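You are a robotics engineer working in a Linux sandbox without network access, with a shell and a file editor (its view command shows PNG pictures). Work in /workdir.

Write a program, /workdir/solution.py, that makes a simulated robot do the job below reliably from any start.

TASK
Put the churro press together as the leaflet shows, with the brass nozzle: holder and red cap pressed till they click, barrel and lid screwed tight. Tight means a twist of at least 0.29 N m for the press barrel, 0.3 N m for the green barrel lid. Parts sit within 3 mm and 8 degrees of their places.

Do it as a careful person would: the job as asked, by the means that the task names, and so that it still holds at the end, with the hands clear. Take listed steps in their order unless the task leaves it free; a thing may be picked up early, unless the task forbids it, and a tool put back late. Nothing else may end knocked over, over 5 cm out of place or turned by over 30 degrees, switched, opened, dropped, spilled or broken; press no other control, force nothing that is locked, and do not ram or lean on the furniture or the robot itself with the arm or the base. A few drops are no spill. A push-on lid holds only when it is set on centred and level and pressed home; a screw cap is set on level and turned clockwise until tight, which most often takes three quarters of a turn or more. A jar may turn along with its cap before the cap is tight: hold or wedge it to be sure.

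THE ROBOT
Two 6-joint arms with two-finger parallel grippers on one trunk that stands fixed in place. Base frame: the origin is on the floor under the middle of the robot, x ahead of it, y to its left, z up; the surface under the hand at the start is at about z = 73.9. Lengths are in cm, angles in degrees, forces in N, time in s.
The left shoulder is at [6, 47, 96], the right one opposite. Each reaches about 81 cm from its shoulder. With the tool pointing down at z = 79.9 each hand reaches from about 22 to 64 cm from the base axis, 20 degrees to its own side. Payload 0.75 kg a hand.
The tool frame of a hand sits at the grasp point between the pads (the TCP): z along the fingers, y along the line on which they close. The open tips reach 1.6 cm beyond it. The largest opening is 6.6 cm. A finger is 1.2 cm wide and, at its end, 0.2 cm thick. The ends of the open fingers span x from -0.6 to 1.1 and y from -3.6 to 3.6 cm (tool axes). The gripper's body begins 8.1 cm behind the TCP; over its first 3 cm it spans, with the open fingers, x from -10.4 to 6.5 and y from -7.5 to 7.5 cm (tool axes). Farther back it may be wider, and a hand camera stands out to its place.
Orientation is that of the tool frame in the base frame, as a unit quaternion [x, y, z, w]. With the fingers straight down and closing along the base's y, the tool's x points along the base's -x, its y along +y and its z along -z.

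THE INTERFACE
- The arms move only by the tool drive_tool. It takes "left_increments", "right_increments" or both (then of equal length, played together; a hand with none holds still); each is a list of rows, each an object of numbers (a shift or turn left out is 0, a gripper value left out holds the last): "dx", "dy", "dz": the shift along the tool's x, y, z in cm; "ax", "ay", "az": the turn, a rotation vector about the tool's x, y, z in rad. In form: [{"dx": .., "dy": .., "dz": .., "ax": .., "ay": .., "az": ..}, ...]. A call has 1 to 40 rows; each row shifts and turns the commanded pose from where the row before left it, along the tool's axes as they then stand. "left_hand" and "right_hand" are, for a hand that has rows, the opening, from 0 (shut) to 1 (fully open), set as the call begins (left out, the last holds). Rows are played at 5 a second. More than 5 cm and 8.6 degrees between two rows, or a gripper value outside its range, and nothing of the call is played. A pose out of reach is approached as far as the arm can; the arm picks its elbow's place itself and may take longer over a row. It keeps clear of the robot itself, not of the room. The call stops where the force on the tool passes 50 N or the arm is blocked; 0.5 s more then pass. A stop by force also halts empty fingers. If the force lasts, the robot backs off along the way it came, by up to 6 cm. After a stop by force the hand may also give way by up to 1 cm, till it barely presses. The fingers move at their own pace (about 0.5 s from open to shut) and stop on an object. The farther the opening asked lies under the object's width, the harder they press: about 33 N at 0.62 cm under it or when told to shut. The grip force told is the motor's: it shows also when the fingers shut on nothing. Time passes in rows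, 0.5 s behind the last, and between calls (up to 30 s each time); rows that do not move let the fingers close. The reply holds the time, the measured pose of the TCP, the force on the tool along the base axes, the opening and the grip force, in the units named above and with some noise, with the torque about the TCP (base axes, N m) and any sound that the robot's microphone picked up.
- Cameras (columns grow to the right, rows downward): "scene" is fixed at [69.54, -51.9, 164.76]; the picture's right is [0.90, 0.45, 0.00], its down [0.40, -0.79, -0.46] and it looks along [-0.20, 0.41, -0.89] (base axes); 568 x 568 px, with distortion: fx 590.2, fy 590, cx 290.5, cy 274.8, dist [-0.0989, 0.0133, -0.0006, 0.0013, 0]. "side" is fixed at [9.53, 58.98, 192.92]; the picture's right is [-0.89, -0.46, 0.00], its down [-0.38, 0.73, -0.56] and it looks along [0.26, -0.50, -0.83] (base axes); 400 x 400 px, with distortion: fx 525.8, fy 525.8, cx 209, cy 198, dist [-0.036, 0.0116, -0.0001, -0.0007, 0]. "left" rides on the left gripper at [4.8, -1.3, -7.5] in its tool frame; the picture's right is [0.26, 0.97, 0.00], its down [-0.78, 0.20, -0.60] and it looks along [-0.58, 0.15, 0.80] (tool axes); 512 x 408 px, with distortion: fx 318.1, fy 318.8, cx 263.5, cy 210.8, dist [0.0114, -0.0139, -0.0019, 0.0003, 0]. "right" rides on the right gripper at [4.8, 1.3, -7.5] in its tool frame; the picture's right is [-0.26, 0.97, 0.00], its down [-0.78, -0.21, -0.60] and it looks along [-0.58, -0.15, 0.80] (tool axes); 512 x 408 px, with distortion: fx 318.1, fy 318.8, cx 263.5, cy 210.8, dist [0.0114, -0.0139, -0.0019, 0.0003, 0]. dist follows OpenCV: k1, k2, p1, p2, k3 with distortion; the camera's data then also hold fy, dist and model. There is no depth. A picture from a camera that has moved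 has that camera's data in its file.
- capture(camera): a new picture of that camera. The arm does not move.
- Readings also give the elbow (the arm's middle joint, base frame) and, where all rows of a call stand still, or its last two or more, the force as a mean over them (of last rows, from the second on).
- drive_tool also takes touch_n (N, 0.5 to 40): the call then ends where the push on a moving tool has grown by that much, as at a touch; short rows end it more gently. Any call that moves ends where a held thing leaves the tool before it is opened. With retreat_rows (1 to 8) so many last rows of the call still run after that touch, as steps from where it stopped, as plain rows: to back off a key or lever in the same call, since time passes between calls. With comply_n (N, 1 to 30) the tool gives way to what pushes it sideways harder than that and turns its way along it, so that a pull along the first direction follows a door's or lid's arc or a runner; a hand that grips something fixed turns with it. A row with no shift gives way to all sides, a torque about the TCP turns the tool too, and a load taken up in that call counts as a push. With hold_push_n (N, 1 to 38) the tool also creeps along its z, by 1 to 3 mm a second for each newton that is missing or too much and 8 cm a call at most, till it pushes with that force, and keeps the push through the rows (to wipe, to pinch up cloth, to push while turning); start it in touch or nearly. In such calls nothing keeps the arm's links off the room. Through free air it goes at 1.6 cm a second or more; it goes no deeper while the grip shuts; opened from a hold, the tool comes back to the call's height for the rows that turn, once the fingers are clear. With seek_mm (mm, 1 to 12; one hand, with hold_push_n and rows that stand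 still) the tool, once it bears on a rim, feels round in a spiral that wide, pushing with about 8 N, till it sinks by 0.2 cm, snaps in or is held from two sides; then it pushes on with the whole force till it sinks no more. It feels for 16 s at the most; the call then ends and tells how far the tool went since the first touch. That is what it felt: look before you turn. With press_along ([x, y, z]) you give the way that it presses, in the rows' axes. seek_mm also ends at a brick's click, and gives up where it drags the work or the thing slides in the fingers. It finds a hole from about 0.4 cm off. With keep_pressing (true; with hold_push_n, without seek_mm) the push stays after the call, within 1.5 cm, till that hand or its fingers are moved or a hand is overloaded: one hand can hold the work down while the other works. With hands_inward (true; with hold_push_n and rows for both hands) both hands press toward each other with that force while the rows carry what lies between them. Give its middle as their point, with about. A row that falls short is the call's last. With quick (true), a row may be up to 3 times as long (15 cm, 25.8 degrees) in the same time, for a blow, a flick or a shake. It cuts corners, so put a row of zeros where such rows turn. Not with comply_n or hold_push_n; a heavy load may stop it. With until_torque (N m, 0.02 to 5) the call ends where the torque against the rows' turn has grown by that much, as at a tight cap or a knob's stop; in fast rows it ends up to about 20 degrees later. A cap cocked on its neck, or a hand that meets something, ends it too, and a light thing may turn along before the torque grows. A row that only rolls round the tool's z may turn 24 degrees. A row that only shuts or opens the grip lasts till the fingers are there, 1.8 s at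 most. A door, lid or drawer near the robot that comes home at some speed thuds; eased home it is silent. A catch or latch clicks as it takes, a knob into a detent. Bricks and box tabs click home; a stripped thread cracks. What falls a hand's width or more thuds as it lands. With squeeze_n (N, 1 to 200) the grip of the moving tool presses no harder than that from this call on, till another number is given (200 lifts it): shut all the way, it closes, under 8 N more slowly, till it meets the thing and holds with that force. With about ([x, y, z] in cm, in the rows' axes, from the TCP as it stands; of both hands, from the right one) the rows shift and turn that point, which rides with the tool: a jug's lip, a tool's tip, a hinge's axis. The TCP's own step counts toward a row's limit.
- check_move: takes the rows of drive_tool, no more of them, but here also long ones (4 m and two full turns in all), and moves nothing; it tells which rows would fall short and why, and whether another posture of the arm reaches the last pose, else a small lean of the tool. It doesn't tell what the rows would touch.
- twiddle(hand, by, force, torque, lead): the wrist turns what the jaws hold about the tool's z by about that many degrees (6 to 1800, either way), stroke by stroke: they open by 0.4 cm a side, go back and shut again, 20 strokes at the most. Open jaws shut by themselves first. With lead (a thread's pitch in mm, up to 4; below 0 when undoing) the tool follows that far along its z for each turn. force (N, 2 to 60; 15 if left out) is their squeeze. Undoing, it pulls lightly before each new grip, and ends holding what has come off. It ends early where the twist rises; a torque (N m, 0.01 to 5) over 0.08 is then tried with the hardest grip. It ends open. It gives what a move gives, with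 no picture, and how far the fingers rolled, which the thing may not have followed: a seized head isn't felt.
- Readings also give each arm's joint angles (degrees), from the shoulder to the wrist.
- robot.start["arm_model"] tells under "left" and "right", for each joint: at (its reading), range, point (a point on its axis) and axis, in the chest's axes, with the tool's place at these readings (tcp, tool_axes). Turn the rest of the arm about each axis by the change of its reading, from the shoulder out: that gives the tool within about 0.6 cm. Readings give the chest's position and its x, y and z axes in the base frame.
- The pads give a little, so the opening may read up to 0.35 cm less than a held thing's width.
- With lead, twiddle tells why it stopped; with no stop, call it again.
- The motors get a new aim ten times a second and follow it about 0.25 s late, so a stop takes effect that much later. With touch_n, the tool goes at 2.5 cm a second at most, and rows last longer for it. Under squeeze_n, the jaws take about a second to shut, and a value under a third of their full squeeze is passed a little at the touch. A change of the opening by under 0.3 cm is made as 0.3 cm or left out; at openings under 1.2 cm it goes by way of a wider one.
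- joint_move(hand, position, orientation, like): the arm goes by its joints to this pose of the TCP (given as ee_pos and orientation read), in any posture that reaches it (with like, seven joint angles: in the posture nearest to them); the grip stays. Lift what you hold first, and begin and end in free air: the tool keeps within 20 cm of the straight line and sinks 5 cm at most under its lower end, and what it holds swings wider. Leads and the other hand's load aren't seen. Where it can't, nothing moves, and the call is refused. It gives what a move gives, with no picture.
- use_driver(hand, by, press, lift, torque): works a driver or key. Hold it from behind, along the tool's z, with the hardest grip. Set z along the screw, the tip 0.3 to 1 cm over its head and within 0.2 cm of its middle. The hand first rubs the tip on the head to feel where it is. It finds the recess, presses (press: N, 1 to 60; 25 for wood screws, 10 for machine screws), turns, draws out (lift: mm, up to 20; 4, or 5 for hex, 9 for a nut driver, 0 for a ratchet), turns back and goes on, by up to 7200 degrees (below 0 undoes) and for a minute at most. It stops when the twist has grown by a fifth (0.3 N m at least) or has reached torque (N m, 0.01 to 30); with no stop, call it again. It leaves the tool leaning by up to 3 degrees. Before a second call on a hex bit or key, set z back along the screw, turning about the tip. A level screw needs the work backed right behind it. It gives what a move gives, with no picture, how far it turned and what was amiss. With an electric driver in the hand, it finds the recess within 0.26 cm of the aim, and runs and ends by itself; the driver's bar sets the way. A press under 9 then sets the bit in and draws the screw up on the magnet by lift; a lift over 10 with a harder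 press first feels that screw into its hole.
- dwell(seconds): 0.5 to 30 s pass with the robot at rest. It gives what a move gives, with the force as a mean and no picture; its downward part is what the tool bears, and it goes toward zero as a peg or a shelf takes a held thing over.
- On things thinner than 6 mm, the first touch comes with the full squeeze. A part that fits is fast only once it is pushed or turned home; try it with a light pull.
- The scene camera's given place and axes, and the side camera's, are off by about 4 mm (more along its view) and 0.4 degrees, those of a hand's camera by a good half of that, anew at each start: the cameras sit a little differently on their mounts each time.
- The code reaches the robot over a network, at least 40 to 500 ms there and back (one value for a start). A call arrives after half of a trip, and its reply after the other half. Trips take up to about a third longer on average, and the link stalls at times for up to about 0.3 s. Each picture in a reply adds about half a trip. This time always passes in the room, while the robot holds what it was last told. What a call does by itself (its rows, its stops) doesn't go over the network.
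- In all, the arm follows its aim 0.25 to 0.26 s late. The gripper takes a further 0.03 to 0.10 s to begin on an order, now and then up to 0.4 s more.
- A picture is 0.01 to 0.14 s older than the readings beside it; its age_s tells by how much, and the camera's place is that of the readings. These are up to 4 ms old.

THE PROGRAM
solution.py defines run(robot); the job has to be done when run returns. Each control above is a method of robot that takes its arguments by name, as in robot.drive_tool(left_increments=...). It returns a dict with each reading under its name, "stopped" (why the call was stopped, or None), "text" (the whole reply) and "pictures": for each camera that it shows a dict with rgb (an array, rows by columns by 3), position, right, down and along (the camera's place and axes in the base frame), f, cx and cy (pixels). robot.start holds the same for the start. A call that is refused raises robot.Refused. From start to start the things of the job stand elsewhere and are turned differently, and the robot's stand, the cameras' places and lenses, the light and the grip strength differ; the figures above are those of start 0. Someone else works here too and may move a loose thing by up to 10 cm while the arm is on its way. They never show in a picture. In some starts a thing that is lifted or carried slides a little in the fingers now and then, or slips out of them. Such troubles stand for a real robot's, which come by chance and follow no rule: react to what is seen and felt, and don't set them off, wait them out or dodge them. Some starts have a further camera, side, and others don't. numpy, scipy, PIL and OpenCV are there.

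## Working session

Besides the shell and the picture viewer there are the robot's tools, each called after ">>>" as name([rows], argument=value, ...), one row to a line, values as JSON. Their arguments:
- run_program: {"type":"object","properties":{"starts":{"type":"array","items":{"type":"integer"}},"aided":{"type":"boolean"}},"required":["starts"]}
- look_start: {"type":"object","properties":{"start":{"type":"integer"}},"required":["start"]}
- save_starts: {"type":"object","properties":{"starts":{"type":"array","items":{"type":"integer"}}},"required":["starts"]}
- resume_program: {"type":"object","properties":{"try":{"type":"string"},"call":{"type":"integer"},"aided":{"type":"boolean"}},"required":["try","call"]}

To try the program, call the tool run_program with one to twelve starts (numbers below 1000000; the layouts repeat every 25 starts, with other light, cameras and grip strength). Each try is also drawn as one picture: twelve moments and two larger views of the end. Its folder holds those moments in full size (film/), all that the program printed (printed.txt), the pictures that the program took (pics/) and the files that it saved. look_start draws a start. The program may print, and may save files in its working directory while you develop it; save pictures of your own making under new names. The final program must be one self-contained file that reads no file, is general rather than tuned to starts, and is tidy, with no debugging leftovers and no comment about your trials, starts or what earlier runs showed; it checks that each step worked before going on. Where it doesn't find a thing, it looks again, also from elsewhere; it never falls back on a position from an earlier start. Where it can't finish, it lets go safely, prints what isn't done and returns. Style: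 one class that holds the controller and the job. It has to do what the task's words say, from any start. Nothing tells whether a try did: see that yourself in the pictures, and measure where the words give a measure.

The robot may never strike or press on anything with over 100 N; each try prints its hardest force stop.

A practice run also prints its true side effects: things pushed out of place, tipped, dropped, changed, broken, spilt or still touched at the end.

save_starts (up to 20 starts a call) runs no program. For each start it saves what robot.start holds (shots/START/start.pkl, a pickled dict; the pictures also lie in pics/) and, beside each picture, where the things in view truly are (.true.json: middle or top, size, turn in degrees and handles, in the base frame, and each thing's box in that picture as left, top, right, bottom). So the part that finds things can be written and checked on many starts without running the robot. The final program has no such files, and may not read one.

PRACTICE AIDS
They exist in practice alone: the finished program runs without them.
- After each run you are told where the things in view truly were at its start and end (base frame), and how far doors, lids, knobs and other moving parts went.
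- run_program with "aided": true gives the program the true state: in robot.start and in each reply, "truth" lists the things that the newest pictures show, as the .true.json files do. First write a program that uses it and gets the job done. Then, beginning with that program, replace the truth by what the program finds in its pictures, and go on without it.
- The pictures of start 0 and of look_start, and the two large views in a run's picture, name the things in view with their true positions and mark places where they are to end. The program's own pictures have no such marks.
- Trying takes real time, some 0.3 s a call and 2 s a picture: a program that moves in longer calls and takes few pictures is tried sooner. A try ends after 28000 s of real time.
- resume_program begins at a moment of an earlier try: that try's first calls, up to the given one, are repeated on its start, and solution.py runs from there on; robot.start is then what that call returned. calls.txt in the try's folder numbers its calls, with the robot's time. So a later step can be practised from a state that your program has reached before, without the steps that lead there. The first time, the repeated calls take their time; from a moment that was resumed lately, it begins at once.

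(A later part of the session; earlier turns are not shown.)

>>> run_program(starts=[0,6,8,9,13,16], aided=true)

```text
start 0: the program ran to its end; ended at 1528 s after 931 calls; force stops 0; side effects: none; picture: runs/035_start0/film.png
truly, at the start (base frame, cm): green press stand middle [51.1, -4.9, 78.3], turned -89.0 degrees; drip pan middle [51.0, 27.7, 75.9], turned -87.0 degrees; brass star nozzle middle [55.9, 10.4, 76.9], turned -100.0 degrees; red seal ring middle [42.8, 22.1, 75.0], turned -87.0 degrees; plunger middle [61.0, -28.7, 81.4], turned -77.0 degrees; wooden palm disc middle [57.3, -38.7, 75.3], turned -110.0 degrees; nozzle holder middle [47.0, -19.6, 76.2], turned -86.0 degrees; press barrel middle [57.9, -18.9, 80.3], turned -86.0 degrees; green barrel lid middle [47.6, -28.6, 75.6], turned -86.0 degrees; red end cap middle [39.5, -36.3, 74.7], turned -8.0 degrees; plain steel nozzle middle [47.1, 14.1, 77.1], turned -87.0 degrees; nozzle tray middle [49.7, 20.8, 76.2], turned -87.0 degrees; plunger tray middle [53.1, -28.7, 74.5], turned -86.0 degrees; red napkin middle [62.8, -56.5, 76.4], its own corners [[54.2, -50.7, 74.0], [55.4, -61.0, 74.0], [63.2, -66.1, 71.8], [73.3, -48.4, 74.0]], 29% lying open
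truly, at the end (base frame, cm): green press stand middle [38.0, -3.8, 78.3], turned -94.0 degrees; drip pan middle [34.2, -3.6, 76.9], turned -94.0 degrees; brass star nozzle middle [37.1, -3.7, 82.7], turned -135.0 degrees; red seal ring middle [37.0, -3.7, 84.6], turned 69.0 degrees; plunger middle [37.0, -3.8, 91.9], turned -36.0 degrees; wooden palm disc middle [37.0, -3.8, 97.0], turned -23.0 degrees; nozzle holder middle [37.0, -3.8, 82.4], turned -95.0 degrees; press barrel middle [37.0, -3.8, 88.6], turned 159.0 degrees; green barrel lid middle [37.0, -3.8, 94.2], turned -67.0 degrees; red end cap middle [36.9, -3.8, 98.7], turned 19.0 degrees; plain steel nozzle middle [47.1, 14.1, 77.1], turned -87.0 degrees; plunger tray middle [53.1, -28.7, 74.5], turned -86.0 degrees; nozzle tray middle [49.7, 20.8, 76.2], turned -87.0 degrees; small teal t-shirt middle [57.9, 47.0, 77.7], its own corners (two of the hem, then the upper outer ends) [[51.3, 46.5, 74.5], [56.0, 47.1, 74.5], [61.7, 38.3, 75.2], [52.8, 51.8, 74.4]], the middle of its top edge [67.1, 45.3, 74.5], 18% lying open; white washing tub middle [57.8, 46.3, 76.4], turned -87.0 degrees

start 6: the program ran to its end; ended at 1330 s after 692 calls; force stops 0; side effects: none; picture: runs/035_start6/film.png
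truly, at the start (base frame, cm): green press stand middle [52.4, -1.2, 79.2], turned -95.0 degrees; drip pan middle [52.4, 30.1, 76.8], turned -87.0 degrees; brass star nozzle middle [58.1, 22.0, 77.8], turned -45.0 degrees; red seal ring middle [44.2, 24.5, 75.9], turned -87.0 degrees; plunger middle [57.9, -26.1, 82.3], turned -87.0 degrees; wooden palm disc middle [56.3, -35.6, 76.2], turned 76.0 degrees; nozzle holder middle [48.2, -17.6, 77.1], turned -10.0 degrees; press barrel middle [57.4, -17.1, 81.2], turned -87.0 degrees; green barrel lid middle [46.9, -26.7, 76.5], turned -87.0 degrees; red end cap middle [39.8, -36.2, 75.6], turned -123.0 degrees; plunger tray middle [52.4, -26.9, 75.4], turned -87.0 degrees; plain steel nozzle middle [48.4, 16.5, 78.0], turned -87.0 degrees; nozzle tray middle [51.1, 23.2, 77.1], turned -87.0 degrees; churro press leaflet middle [75.0, -5.3, 88.1], turned -87.0 degrees
truly, at the end (base frame, cm): green press stand middle [45.4, -2.5, 79.2], turned -94.0 degrees; drip pan middle [41.7, -2.3, 77.8], turned -94.0 degrees; brass star nozzle middle [44.4, -2.3, 83.6], turned -52.0 degrees; red seal ring middle [44.5, -2.4, 85.5], turned -31.0 degrees; plunger middle [57.9, -26.1, 82.3], turned -87.0 degrees; wooden palm disc middle [56.3, -35.6, 76.2], turned 76.0 degrees; nozzle holder middle [44.5, -2.4, 83.3], turned 86.0 degrees; press barrel middle [44.5, -2.4, 90.2], turned -62.0 degrees; green barrel lid middle [46.9, -26.7, 76.5], turned -87.0 degrees; red end cap middle [39.8, -36.2, 75.6], turned -123.0 degrees; plunger tray middle [52.4, -26.9, 75.4], turned -87.0 degrees; plain steel nozzle middle [48.4, 16.5, 78.0], turned -87.0 degrees; nozzle tray middle [51.1, 23.2, 77.1], turned -87.0 degrees; small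 teal t-shirt middle [57.7, 48.8, 78.6], its own corners (two of the hem, then the upper outer ends) [[51.1, 48.2, 75.3], [55.7, 48.8, 75.3], [61.5, 40.1, 76.1], [52.6, 53.5, 75.3]], the middle of its top edge [66.9, 47.1, 75.4], 18% lying open; white washing tub middle [57.6, 48.0, 77.3], turned -87.0 degrees
Setback with the holder: the holder doesn't click.
Setback with the barrel: the left arm can't reach [ 45.3  -3.2 100.3].
Setback with the barrel: the seal isn't on the press.
Setback with the barrel: the seal isn't on the press.
Setback with the barrel: the seal isn't on the press.
Not done: barrel, plunger, lid, disc, cap; the barrel failed 4 times.

start 8: the program ran to its end; ended at 1396 s after 869 calls; force stops 0; side effects: none; picture: runs/035_start8/film.png
truly, at the start (base frame, cm): green press stand middle [47.8, 3.8, 79.0], turned 73.0 degrees; drip pan middle [59.1, 34.1, 76.7], turned -96.0 degrees; brass star nozzle middle [61.6, 25.1, 77.7], turned 113.0 degrees; red seal ring middle [50.1, 30.0, 75.7], turned -96.0 degrees; plunger middle [59.2, -21.9, 82.1], turned -95.0 degrees; wooden palm disc middle [54.3, -30.1, 76.1], turned -131.0 degrees; nozzle holder middle [49.0, -12.0, 77.0], turned -95.0 degrees; press barrel middle [60.9, -13.7, 78.2], turned -143.0 degrees; green barrel lid middle [49.8, -20.9, 76.3], turned -104.0 degrees; red end cap middle [40.1, -21.8, 75.5], turned 115.0 degrees; plunger tray middle [53.7, -21.9, 75.3], turned -95.0 degrees; plain steel nozzle middle [53.0, 21.4, 77.8], turned -96.0 degrees
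truly, at the end (base frame, cm): green press stand middle [28.6, -2.9, 79.0], turned 87.0 degrees; drip pan middle [32.4, -3.1, 77.7], turned 87.0 degrees; brass star nozzle middle [29.6, -3.0, 83.4], turned 63.0 degrees; red seal ring middle [29.6, -3.0, 85.3], turned 75.0 degrees; plunger middle [29.6, -3.0, 92.6], turned -69.0 degrees; wooden palm disc middle [29.5, -3.1, 97.7], turned -89.0 degrees; nozzle holder middle [29.6, -3.0, 83.2], turned -95.0 degrees; press barrel middle [29.6, -3.0, 89.4], turned -174.0 degrees; green barrel lid middle [29.6, -3.0, 95.0], turned -97.0 degrees; red end cap middle [29.6, -3.0, 99.4], turned 157.0 degrees; plain steel nozzle middle [53.0, 21.4, 77.8], turned -96.0 degrees; plunger tray middle [53.7, -21.9, 75.3], turned -95.0 degrees; nozzle tray middle [56.7, 27.6, 77.0], turned -96.0 degrees

start 9: the program ran to its end; ended at 516 s after 229 calls; force stops 0; side effects: none; picture: runs/035_start9/film.png
truly, at the start (base frame, cm): green press stand middle [53.8, -4.7, 78.1], turned -85.0 degrees; drip pan middle [54.2, 26.0, 75.8], turned -88.0 degrees; brass star nozzle middle [43.4, 26.8, 76.7], turned -34.0 degrees; red seal ring middle [45.9, 20.6, 74.8], turned -88.0 degrees; plunger middle [57.6, -30.6, 81.2], turned -140.0 degrees; wooden palm disc middle [57.2, -42.6, 75.2], turned -1.0 degrees; nozzle holder middle [48.1, -22.4, 76.1], turned -87.0 degrees; press barrel middle [59.1, -21.9, 80.1], turned -87.0 degrees; green barrel lid middle [48.6, -31.4, 75.4], turned -87.0 degrees; red end cap middle [50.8, -37.7, 75.2], turned 154.0 degrees; plain steel nozzle middle [49.9, 12.5, 76.9], turned -88.0 degrees; nozzle tray middle [52.7, 19.1, 76.1], turned -88.0 degrees; plunger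 tray middle [54.1, -31.6, 74.4], turned -87.0 degrees
truly, at the end (base frame, cm): green press stand middle [31.5, -2.7, 78.1], turned -86.0 degrees; drip pan middle [27.6, -3.3, 77.2], turned -88.0 degrees; brass star nozzle middle [43.4, 26.8, 76.7], turned -34.0 degrees; red seal ring middle [45.9, 20.6, 74.8], turned -88.0 degrees; plunger middle [57.6, -30.6, 81.2], turned -140.0 degrees; wooden palm disc middle [57.2, -42.6, 75.2], turned -1.0 degrees; nozzle holder middle [48.1, -22.4, 76.1], turned -87.0 degrees; press barrel middle [59.1, -21.9, 80.1], turned -87.0 degrees; green barrel lid middle [48.6, -31.4, 75.4], turned -87.0 degrees; red end cap middle [50.8, -37.7, 75.2], turned 154.0 degrees; plunger tray middle [54.1, -31.6, 74.4], turned -87.0 degrees; plain steel nozzle middle [49.9, 12.5, 76.9], turned -88.0 degrees; nozzle tray middle [52.7, 19.1, 76.1], turned -88.0 degrees; small teal t-shirt middle [61.6, 45.1, 77.6], its own corners (two of the hem, then the upper outer ends) [[55.0, 44.8, 74.3], [59.6, 45.2, 74.3], [65.1, 36.3, 75.0], [56.6, 50.0, 74.3]], the middle of its top edge [70.7, 43.2, 74.3], 18% lying open
Setback with the pan: the pan doesn't sit in its place.
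Setback with the pan: the right arm has no clear way to [ 22.8 -12.8  87.5].
Setback with the pan: the right arm has no clear way to [ 27.7 -28.3  87.5].
Setback with the pan: the right arm has no clear way to [ 27.7 -28.3  87.5].
Not done: pan, holder, nozzle, seal, barrel, plunger, lid, disc, cap; the pan failed 4 times.

start 13: the program ran to its end; ended at 1858 s after 1072 calls; force stops 0; side effects: none; picture: runs/035_start13/film.png
truly, at the start (base frame, cm): green press stand middle [45.8, 3.5, 78.2], turned -103.0 degrees; drip pan middle [59.1, 31.5, 75.9], turned 0.0 degrees; brass star nozzle middle [58.9, 20.9, 77.0], turned -90.0 degrees; red seal ring middle [47.9, 37.0, 74.9], turned 19.0 degrees; plunger middle [63.3, -22.3, 81.3], turned 106.0 degrees; wooden palm disc middle [62.8, -31.9, 75.3], turned 147.0 degrees; nozzle holder middle [49.1, -13.6, 76.2], turned -89.0 degrees; press barrel middle [61.9, -13.9, 77.5], turned 147.0 degrees; green barrel lid middle [49.5, -25.1, 75.5], turned -26.0 degrees; red end cap middle [41.1, -17.7, 74.7], turned -30.0 degrees; plain steel nozzle middle [50.9, 20.9, 77.0], turned -90.0 degrees; plunger tray middle [54.9, -22.9, 74.5], turned -89.0 degrees; nozzle tray middle [53.9, 27.4, 76.2], turned -90.0 degrees
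truly, at the end (base frame, cm): green press stand middle [28.9, -2.1, 78.2], turned -91.0 degrees; drip pan middle [25.1, -2.1, 76.9], turned -91.0 degrees; brass star nozzle middle [27.9, -2.0, 82.7], turned 89.0 degrees; red seal ring middle [27.9, -2.0, 84.5], turned 63.0 degrees; plunger middle [27.9, -2.1, 91.8], turned 150.0 degrees; wooden palm disc middle [27.9, -2.1, 96.9], turned -170.0 degrees; nozzle holder middle [27.9, -2.1, 82.4], turned -92.0 degrees; press barrel middle [27.9, -2.1, 88.6], turned 160.0 degrees; green barrel lid middle [27.9, -2.1, 94.2], turned -3.0 degrees; red end cap middle [41.1, -17.7, 74.7], turned -30.0 degrees; plain steel nozzle middle [51.1, 20.8, 77.0], turned -90.0 degrees; nozzle tray middle [54.1, 27.3, 76.2], turned -90.0 degrees; plunger tray middle [54.9, -22.9, 74.5], turned -89.0 degrees
truly, parts that move: front door knob turns from 0 (shut) to 55 (open) degrees: -0 at the start, -0 to -0 on the way, -0 at the end; front door latch bolt slides from 0 (shut) to 13 (open) mm: -0 at the start, -0 to -0 on the way, -0 at the end
Setback with the pan: the pan isn't where it was.
Setback with the cap: the cap isn't where it was.
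Setback with the cap: the cap isn't where it was.
Setback with the cap: the cap isn't where it was.
Setback with the cap: the cap isn't where it was.
Not done: cap; the cap failed 4 times.

start 16: the program ran to its end; ended at 1035 s after 555 calls; force stops 2, the hardest at 50 N; side effects: none; picture: runs/035_start16/film.png
truly, at the start (base frame, cm): green press stand middle [56.4, -1.5, 77.5], turned -85.0 degrees; drip pan middle [57.9, 30.3, 75.1], turned -90.0 degrees; brass star nozzle middle [60.0, 22.4, 76.1], turned -89.0 degrees; red seal ring middle [49.4, 25.2, 74.2], turned -90.0 degrees; plunger middle [64.0, -24.5, 80.6], turned -125.0 degrees; wooden palm disc middle [62.5, -32.1, 74.5], turned -104.0 degrees; nozzle holder middle [50.8, -17.1, 75.4], turned -91.0 degrees; press barrel middle [61.8, -17.2, 79.5], turned -91.0 degrees; green barrel lid middle [52.1, -26.7, 74.8], turned -125.0 degrees; red end cap middle [46.7, -33.8, 74.5], turned 109.0 degrees; plain steel nozzle middle [53.3, 17.0, 76.3], turned -90.0 degrees; nozzle tray middle [56.3, 23.5, 75.4], turned -90.0 degrees; plunger tray middle [56.2, -26.7, 73.7], turned -91.0 degrees
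truly, at the end (base frame, cm): green press stand middle [50.6, -5.7, 77.5], turned -100.0 degrees; drip pan middle [51.4, 31.3, 75.4], turned -97.0 degrees; brass star nozzle middle [60.0, 22.4, 76.1], turned -89.0 degrees; red seal ring middle [49.3, 24.6, 74.2], turned -85.0 degrees; plunger middle [63.7, -25.7, 80.6], turned -123.0 degrees; wooden palm disc middle [62.4, -33.6, 74.5], turned -102.0 degrees; nozzle holder middle [50.3, -18.8, 75.4], turned -89.0 degrees; press barrel middle [61.3, -18.6, 79.5], turned -89.0 degrees; green barrel lid middle [51.8, -28.3, 74.8], turned -124.0 degrees; red end cap middle [46.6, -35.5, 74.5], turned 110.0 degrees; plain steel nozzle middle [53.3, 17.0, 76.3], turned -90.0 degrees; plunger tray middle [55.9, -28.3, 73.7], turned -89.0 degrees; nozzle tray middle [56.3, 23.5, 75.4], turned -90.0 degrees
Setback with the pan: the stand isn't where it should be.
Setback with the pan: the right arm stopped in row 2 (right hand): the force on the tool passed its limit at 50 N (the readings are from after the stop); the commanded pose is now the measured one.
Setback with the pan: the left arm stopped in row 7 (left hand): the held thing left the tool; the commanded pose is now the measured one.
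Setback with the pan: the right arm stopped in row 2 (right hand): the force on the tool passed its limit at 50 N (the readings are from after the stop); the commanded pose is now the measured one.
Not done: pan, holder, nozzle, seal, barrel, plunger, lid, disc, cap; the pan failed 4 times.
```

```bash
cd /workdir && wc -l src/*.py && cat mk.sh && cat dev/full.py && cat src/00_head.py
```

```text
   47 src/00_head.py
   72 src/10_geom.py
   85 src/12_shapes.py
   63 src/14_parts.py
  233 src/20_arm.py
  152 src/30_calib.py
  127 src/40_fit.py
  158 src/45_find.py
  187 src/50_plan.py
  381 src/60_job.py
 1505 total
#!/bin/sh
cd /workdir; cat src/[0-8]*.py dev/devtail.py "$@" > solution.py; python3 -m py_compile solution.py
def experiment(d): d.run()
"""Puts the churro press together. Lengths are in cm, angles in radians, poses are 4x4 matrices."""
import contextlib
import itertools
from collections import namedtuple
from types import SimpleNamespace

import cv2
import numpy as np
from scipy.spatial.transform import Rotation

DEG = np.pi / 180
X, Y, Z = np.eye(3)
HANDS = ("left", "right")
OTHER = {"left": "right", "right": "left"}
SIDE = {"left": 1, "right": -1}

# The arm: link lengths, joint ranges, and the band of friction within which a joint doesn't follow its motor.
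UPPER_ARM, FOREARM, WRIST_TO_TCP, FULL_OPENING = np.array([5.955, 0, 30]), 30.0, 19.975, 6.6
JOINT_LOW = np.array([-170, -100, 17, -165, -100, -168]) * DEG
JOINT_HIGH = np.array([170, 66, 170, 165, 121, 168]) * DEG
FRICTION_BAND = np.array([0.3, 0.7, 0.4, 0.13, 0.14, 0.35]) * DEG
DROOP = np.array([0, 0.145, 0.1, 0.8, 0.9, 0]) * DEG  # for each N m of the arm's weight
STIFFNESS = np.array([100, 250, 250, 50, 50, 50])  # N m for each radian

# Spread of what is calibrated for each arm: joint offsets, the camera's shift and turn on its mount,
# the shoulder's shift and lean, and the sag of three links for each N m.
ERROR_SPREAD = np.r_[[2.5 * DEG] * 6, [0.25] * 3, [0.3 * DEG] * 3, [0.06] * 3, [0.1 * DEG] * 2, [0.1 * DEG] * 3]

TIGHT, FIRM = 0.3, 0.7  # N m: the twist that the task asks for, and the twist at which screwing ends.
TRAY_FLOOR = 0.6
TRIES = 4
SITE = np.array([29.5, -2.5])  # Both hands reach this place from straight above, up to the press's height.

# The leaflet's steps. A part is centred on another, so high over the table. So far above its seat it first meets the
# press, and so far above it it is let go. It is gripped where it has this width, with the fingertips at this level.
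Step = namedtuple("Step", "on height entry rest width tips")
STEPS = dict(
    pan=Step("stand", 1.62, 0.75, 0, 2.1, 0.9),
    holder=Step("stand", 6.87, 1.83, 0.9, 4.8, 2.0),
    nozzle=Step("holder", 6.42, 3.85, 0, 3.6, 4.0),
    seal=Step("holder", 10.25, 0.87, 0.45, 0.45, 0.47),
    barrel=Step("holder", 9.0, 2.15, 0.68, 4.9, 8.5),
    plunger=Step("barrel", 11.12, 9.4, 0.1, 1.2, 9.6),
    lid=Step("barrel", 19.28, 5.55, 0.62, 5.75, 0.25),
    disc=Step("plunger", 22.25, 2.6, 0.15, 5.5, 0.25),
    cap=Step("plunger", 23.95, 0.9, 0.25, 2.15, 0.25))
PRESSED, SCREWED = ("holder", "cap"), ("barrel", "lid")
```

```bash
cd /workdir && cat src/20_arm.py
```

```text
class ChurroPress:
    """The controller of both arms, the sight, and the job."""

    def __init__(self, robot):
        self.robot, self.state = robot, robot.start
        self.shoulder = {h: np.array(robot.start["arm_model"][h]["point"][1]) + 96 * Z for h in HANDS}
        self.error = {h: np.zeros(len(ERROR_SPREAD)) for h in HANDS}
        self.aim = {h: frame(self.reading(h)[:3, 3] + 0.8 * Z, turn_onto(self.reading(h)[:3, 2], -Z) @ self.reading(h)[:3, :3])
                    for h in HANDS}
        self.bias, self.band = {h: np.zeros(6) for h in HANDS}, {h: FRICTION_BAND for h in HANDS}
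        self.table, self.cloud, self.views, self.matches = 74.0, None, [], []
        self.parts, self.things, self.held = press_parts(), {}, {h: None for h in HANDS}
        self.done, self.doubted, self.clicks = [], [], 0

    # ------------------------------------------------------------------ kinematics

    def links(self, hand, q):
        """The tool's pose, and each joint's axis and a point on it."""
        turn, point, axes, points = np.eye(3), self.shoulder[hand], [], []
        reaches = (0 * Z, UPPER_ARM, 0 * Z, FOREARM * Z, 0 * Z, WRIST_TO_TCP * Z)
        for angle, axis, reach in zip(q, (Z, Y, Y, Z, Y, Z), reaches):
            axes.append(turn @ axis)
            points.append(point)
            turn = turn @ rotation(axis * angle)
            point = point + turn @ reach
        return frame(point, turn), np.array(axes), np.array(points)

    def forward(self, hand, q):
        return self.links(hand, q)[0]

    def solve(self, hand, pose, near):
        """Joint angles for a pose, unwrapped to lie next to the given ones; an overstretched elbow is straight."""
        x, y, z = pose[:3, 3] - WRIST_TO_TCP * pose[:3, 2] - self.shoulder[hand]
        upper, crook = np.linalg.norm(UPPER_ARM), np.arctan2(UPPER_ARM[0], UPPER_ARM[2])
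        bend = np.arccos(np.clip((x * x + y * y + z * z - upper ** 2 - FOREARM ** 2) / (2 * upper * FOREARM), -1, 1))
        waist = np.arctan2(y, x)
        pitch = np.arctan2(np.hypot(x, y), z) - np.arctan2(FOREARM * np.sin(bend), upper + FOREARM * np.cos(bend))
        rest = rotation(-Y * (pitch + bend)) @ rotation(-Z * waist) @ pose[:3, :3]
        wrist = np.array([np.arctan2(rest[1, 2], rest[0, 2]), np.arccos(np.clip(rest[2, 2], -1, 1)),
                          np.arctan2(rest[2, 1], -rest[2, 0])])
        if abs(wrap(wrist[0] - near[3])) > np.pi / 2:
            wrist = wrist * [1, -1, 1] + [np.pi, 0, np.pi]
        return near + wrap(np.r_[waist, pitch - crook, bend + crook, wrist] - near)

    def joints(self, hand):
        mirror = -SIDE[hand]
        return np.array(self.state[hand + "_joint angles"])[[0, 1, 3, 4, 5, 6]] * DEG * [mirror, 1, 1, mirror, 1, mirror]

    def reading(self, hand):
        return frame(self.state[hand + "_ee_pos"], Rotation.from_quat(self.state[hand + "_orientation"]).as_matrix())

    def weight_torques(self, hand, q):
        """The torque, in N m, that the arm's own weight puts on each joint."""
        pose, axes, points = self.links(hand, q)
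        places = np.array([0.3 * points[1] + 0.7 * points[2], (points[2] + points[4]) / 2, points[4] + 8 * pose[:3, 2]])
        masses = np.triu([[0.8, 0.9, 1.0]] * 4)[[3, 0, 1, 2, 2, 3]]
        levers = masses @ places - masses.sum(1)[:, None] * points
        return 0.098 * (levers[:, 0] * axes[:, 1] - levers[:, 1] * axes[:, 0])

    def correction(self, hand, q, error=None):
        """The transform that takes the tool's pose as the motors tell it to its true pose."""
        error = self.error[hand] if error is None else error
        sag = error[[17, 17, 18, 19, 19, 19]] * self.weight_torques(hand, q)
        lean = rotation([error[15], error[16], 0])
        mount = frame(self.shoulder[hand] - lean @ self.shoulder[hand] + error[12:15], lean)
        return mount @ self.forward(hand, q + error[:6] + sag) @ inverse(self.forward(hand, q))

    def tool(self, hand):
        """The tool's true pose."""
        return self.correction(hand, self.joints(hand)) @ self.reading(hand)

    def motor_angles(self, hand, pose, near):
        """The joint readings at which the tool truly has this pose."""
        q = self.solve(hand, pose, near + self.error[hand][:6]) - self.error[hand][:6]
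        return self.solve(hand, inverse(self.correction(hand, q)) @ pose, q)

    @staticmethod
    def joint_margin(q):
        """How far the joints are from their limits and from a straight wrist."""
        return min(np.min(q - JOINT_LOW), np.min(JOINT_HIGH - q), q[4] - 8 * DEG)

    def posture(self, hand, pose):
        """Joint angles for a pose, with the wrist bent the usual way."""
        q = self.solve(hand, pose, np.zeros(6))
        q = q if q[4] > 0 else wrap(q * [1, 1, 1, 1, -1, 1] + [0, 0, 0, np.pi, 0, np.pi])
        return q - self.error[hand][:6]

    def reaches(self, hand, pose, margin=0.0):
        return self.joint_margin(self.posture(hand, pose)) > margin

    # ------------------------------------------------------------------ motion

    def call(self, name, **arguments):
        try:
            reply = getattr(self.robot, name)(**arguments)
        except self.robot.Refused as refusal:
            raise Setback(f"the robot refused a call: {refusal}") from None
        if "left_ee_pos" in reply:
            self.state = reply
        self.clicks += sum("snap" in line or "click" in line for line in reply["text"].splitlines() if line.startswith("heard"))
        return reply

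    def drive(self, hand, aims, **options):
        """Plays one row for each commanded pose, in calls of 40 rows. A stop is a setback."""
        for first in range(0, len(aims), 40):
            poses = [self.aim[hand], *aims[first:first + 40]]
            steps = [inverse(a) @ b for a, b in zip(poses, poses[1:])]
            rows = [dict(zip(("dx", "dy", "dz", "ax", "ay", "az"), np.r_[s[:3, 3], rotation_vector(s[:3, :3])].round(6).tolist()))
                    for s in steps]
            stopped = self.call("drive_tool", **{hand + "_increments": rows}, **options)["stopped"]
            self.aim[hand] = self.reading(hand) if stopped else poses[-1]
            if stopped:
                raise Setback(f"the {hand} arm {stopped}")

    def line(self, hand, goal, speed, start=None):
        """Joint angles along a straight way to the goal, rolling the way round that the wrist allows."""
        start, near = (self.tool(hand), self.joints(hand)) if start is None else (start, self.posture(hand, start))
        lean = rotation_vector(turn_onto(start[:3, 2], goal[:3, 2]))
        roll = rotation_vector((rotation(lean) @ start[:3, :3]).T @ goal[:3, :3])[2]
        shift = goal[:3, 3] - start[:3, 3]
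        for spin in (roll, roll - np.copysign(2 * np.pi, roll)):
            count = max(np.linalg.norm(shift) / (0.2 * speed), np.hypot(np.linalg.norm(lean), spin) / (7 * DEG), 1)
            path = [near]
            for s in np.linspace(0, 1, int(np.ceil(count)) + 1)[1:]:
                axes = rotation(lean * s) @ start[:3, :3] @ rotation(Z * spin * s)
                path.append(self.motor_angles(hand, frame(start[:3, 3] + shift * s, axes), path[-1]))
            if min(self.joint_margin(q) for q in path[1:]) > min(-2.5 * DEG, self.joint_margin(near) - DEG):
                return path[1:]
        raise Setback(f"the {hand} arm can't reach {goal[:3, 3].round(1)}")

    def holding_lead(self, hand, q):
        """How far each motor has to lead its joint just to bear the arm."""
        return self.bias[hand] - DROOP * self.weight_torques(hand, q)

    def lead(self, hand):
        """The joint angles, and how far the motors lead them."""
        q = self.solve(hand, self.reading(hand), self.joints(hand))
        return q, self.solve(hand, self.aim[hand], q) - q

    def follow(self, hand, path, free=True):
        """Follows joint angles, each motor leading its joint by as much as weight and friction hold it back.

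        A move through free air also teaches how much that is."""
        (begin, lead), band = self.lead(hand), self.band[hand]
        way, mark, aims = np.zeros(6), begin, []
        for q in path:
            moved, bias = np.abs(q - mark) > np.array([0.04, 0.04, 0.06, 0.12, 0.1, 0.25]) * DEG, self.holding_lead(hand, q)
            way, mark = np.where(moved, np.sign(q - mark), way), np.where(moved, q, mark)
            lead = np.where(way == 0, np.clip(lead, bias - 0.7 * band, bias + 0.7 * band), bias + way * band)
            if not aims and len(path) > 1:
                aims.append(self.forward(hand, begin + lead))
            aims.append(self.forward(hand, q + lead))
        self.drive(hand, self.in_rows(self.aim[hand], aims))
        if free:
            surprise = (self.lead(hand)[1] - lead) * np.abs(way)
            self.bias[hand] += 0.4 * surprise
            self.band[hand] = np.clip(band + 0.12 * way * surprise, 0.4 * FRICTION_BAND, 2 * FRICTION_BAND)

    def strive(self, hand, *poses, push=0.0):
        """Aims the motors at these poses, and as much farther as makes the tool push down with about so many N.

        The arm acts like a spring where something holds it off them."""
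        q, aims = self.joints(hand), []
        for pose in poses:
            q = self.motor_angles(hand, pose, q)
            tool, axes, points = self.links(hand, q)
            torques = -0.01 * push * np.cross(axes, tool[:3, 3] - points)[:, 2]
            aims.append(self.forward(hand, q + self.holding_lead(hand, q) + torques / STIFFNESS))
        self.drive(hand, self.in_rows(self.aim[hand], aims))

    @staticmethod
    def in_rows(start, aims):
        """The same poses, with more between them where a step would be too long for one row."""
        poses = []
        for aim in aims:
            shift, turn = aim[:3, 3] - start[:3, 3], rotation_vector(start[:3, :3].T @ aim[:3, :3])
            count = int(max(np.linalg.norm(shift) / 4.9, np.linalg.norm(turn) / (8.5 * DEG))) + 1
            poses += [frame(start[:3, 3] + shift * s, start[:3, :3] @ rotation(turn * s))
                      for s in np.arange(1, count + 1) / count]
            start = aim
        return poses

    def move(self, hand, *goals, speed=20.0, free=True):
        """Goes through the poses in straight lines and eases into the last."""
        path, start = [], None
        for goal in goals:
            path += self.line(hand, goal, speed, start)
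            start = goal
        if speed > 4 and len(path) > 1:
            path[-1:] = [path[-1] + (path[-2] - path[-1]) * rest for rest in (0.35, 0.08, 0)]
        self.follow(hand, path, free)

    def miss(self, hand, goal, point=(0, 0, 0)):
        """Where a point in the tool's frame should be, less where it is."""
        return carry(goal, point) - carry(self.tool(hand), point)

    def settle(self, hand, goal, within=0.07, point=(0, 0, 0), along=Z, tries=7):
        """Corrects the pose till the point is in place: closely across the given direction, loosely along it."""
        for _ in range(tries):
            miss = self.miss(hand, goal, point)
            turn = np.linalg.norm(rotation_vector(self.tool(hand)[:3, :3].T @ goal[:3, :3]))
            if np.linalg.norm(miss - 0.6 * along * (miss @ along)) < within and turn < max(0.6, 8 * within) * DEG:
                break
            self.move(hand, goal, speed=1.5)

    def advance(self, hand, goal, step=1.2):
        """Goes to the goal in short steps, and halts where something holds the tool up. Tells how far it fell short."""
        way = self.miss(hand, goal)
        for rest in np.linspace(1, 0, int(np.linalg.norm(way) / step) + 2)[1:]:
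            stop = shifted(goal, -rest * way)
            self.move(hand, stop, speed=2, free=False)
            if 0.4 < self.miss(hand, stop) @ unit(way) < 0.9:
                self.move(hand, shifted(stop, 0.4 * unit(way)), speed=2, free=False)
            if self.miss(hand, stop) @ unit(way) > 0.5:
                break
        return self.miss(hand, goal) @ unit(way)

    def grip(self, hand, opening, squeeze=200, wait=3):
        """Sets the opening, in cm, and tells the opening that is reached."""
        self.drive(hand, [self.aim[hand]] * wait, squeeze_n=squeeze,
                   **{hand + "_hand": float(np.clip(opening / FULL_OPENING, 0, 1))})
        return self.opening(hand)

    def opening(self, hand):
        return self.state[hand + "_gripper_width"]

    def park(self, hand):
        """Takes a hand out of the way, to where its camera watches the stand."""
        rest = frame([27, 36 * SIDE[hand], self.table + 30], tool_axes(-65 * DEG * SIDE[hand]))
        if np.linalg.norm(self.miss(hand, rest)) > 3:
            self.travel(hand, rest)
```

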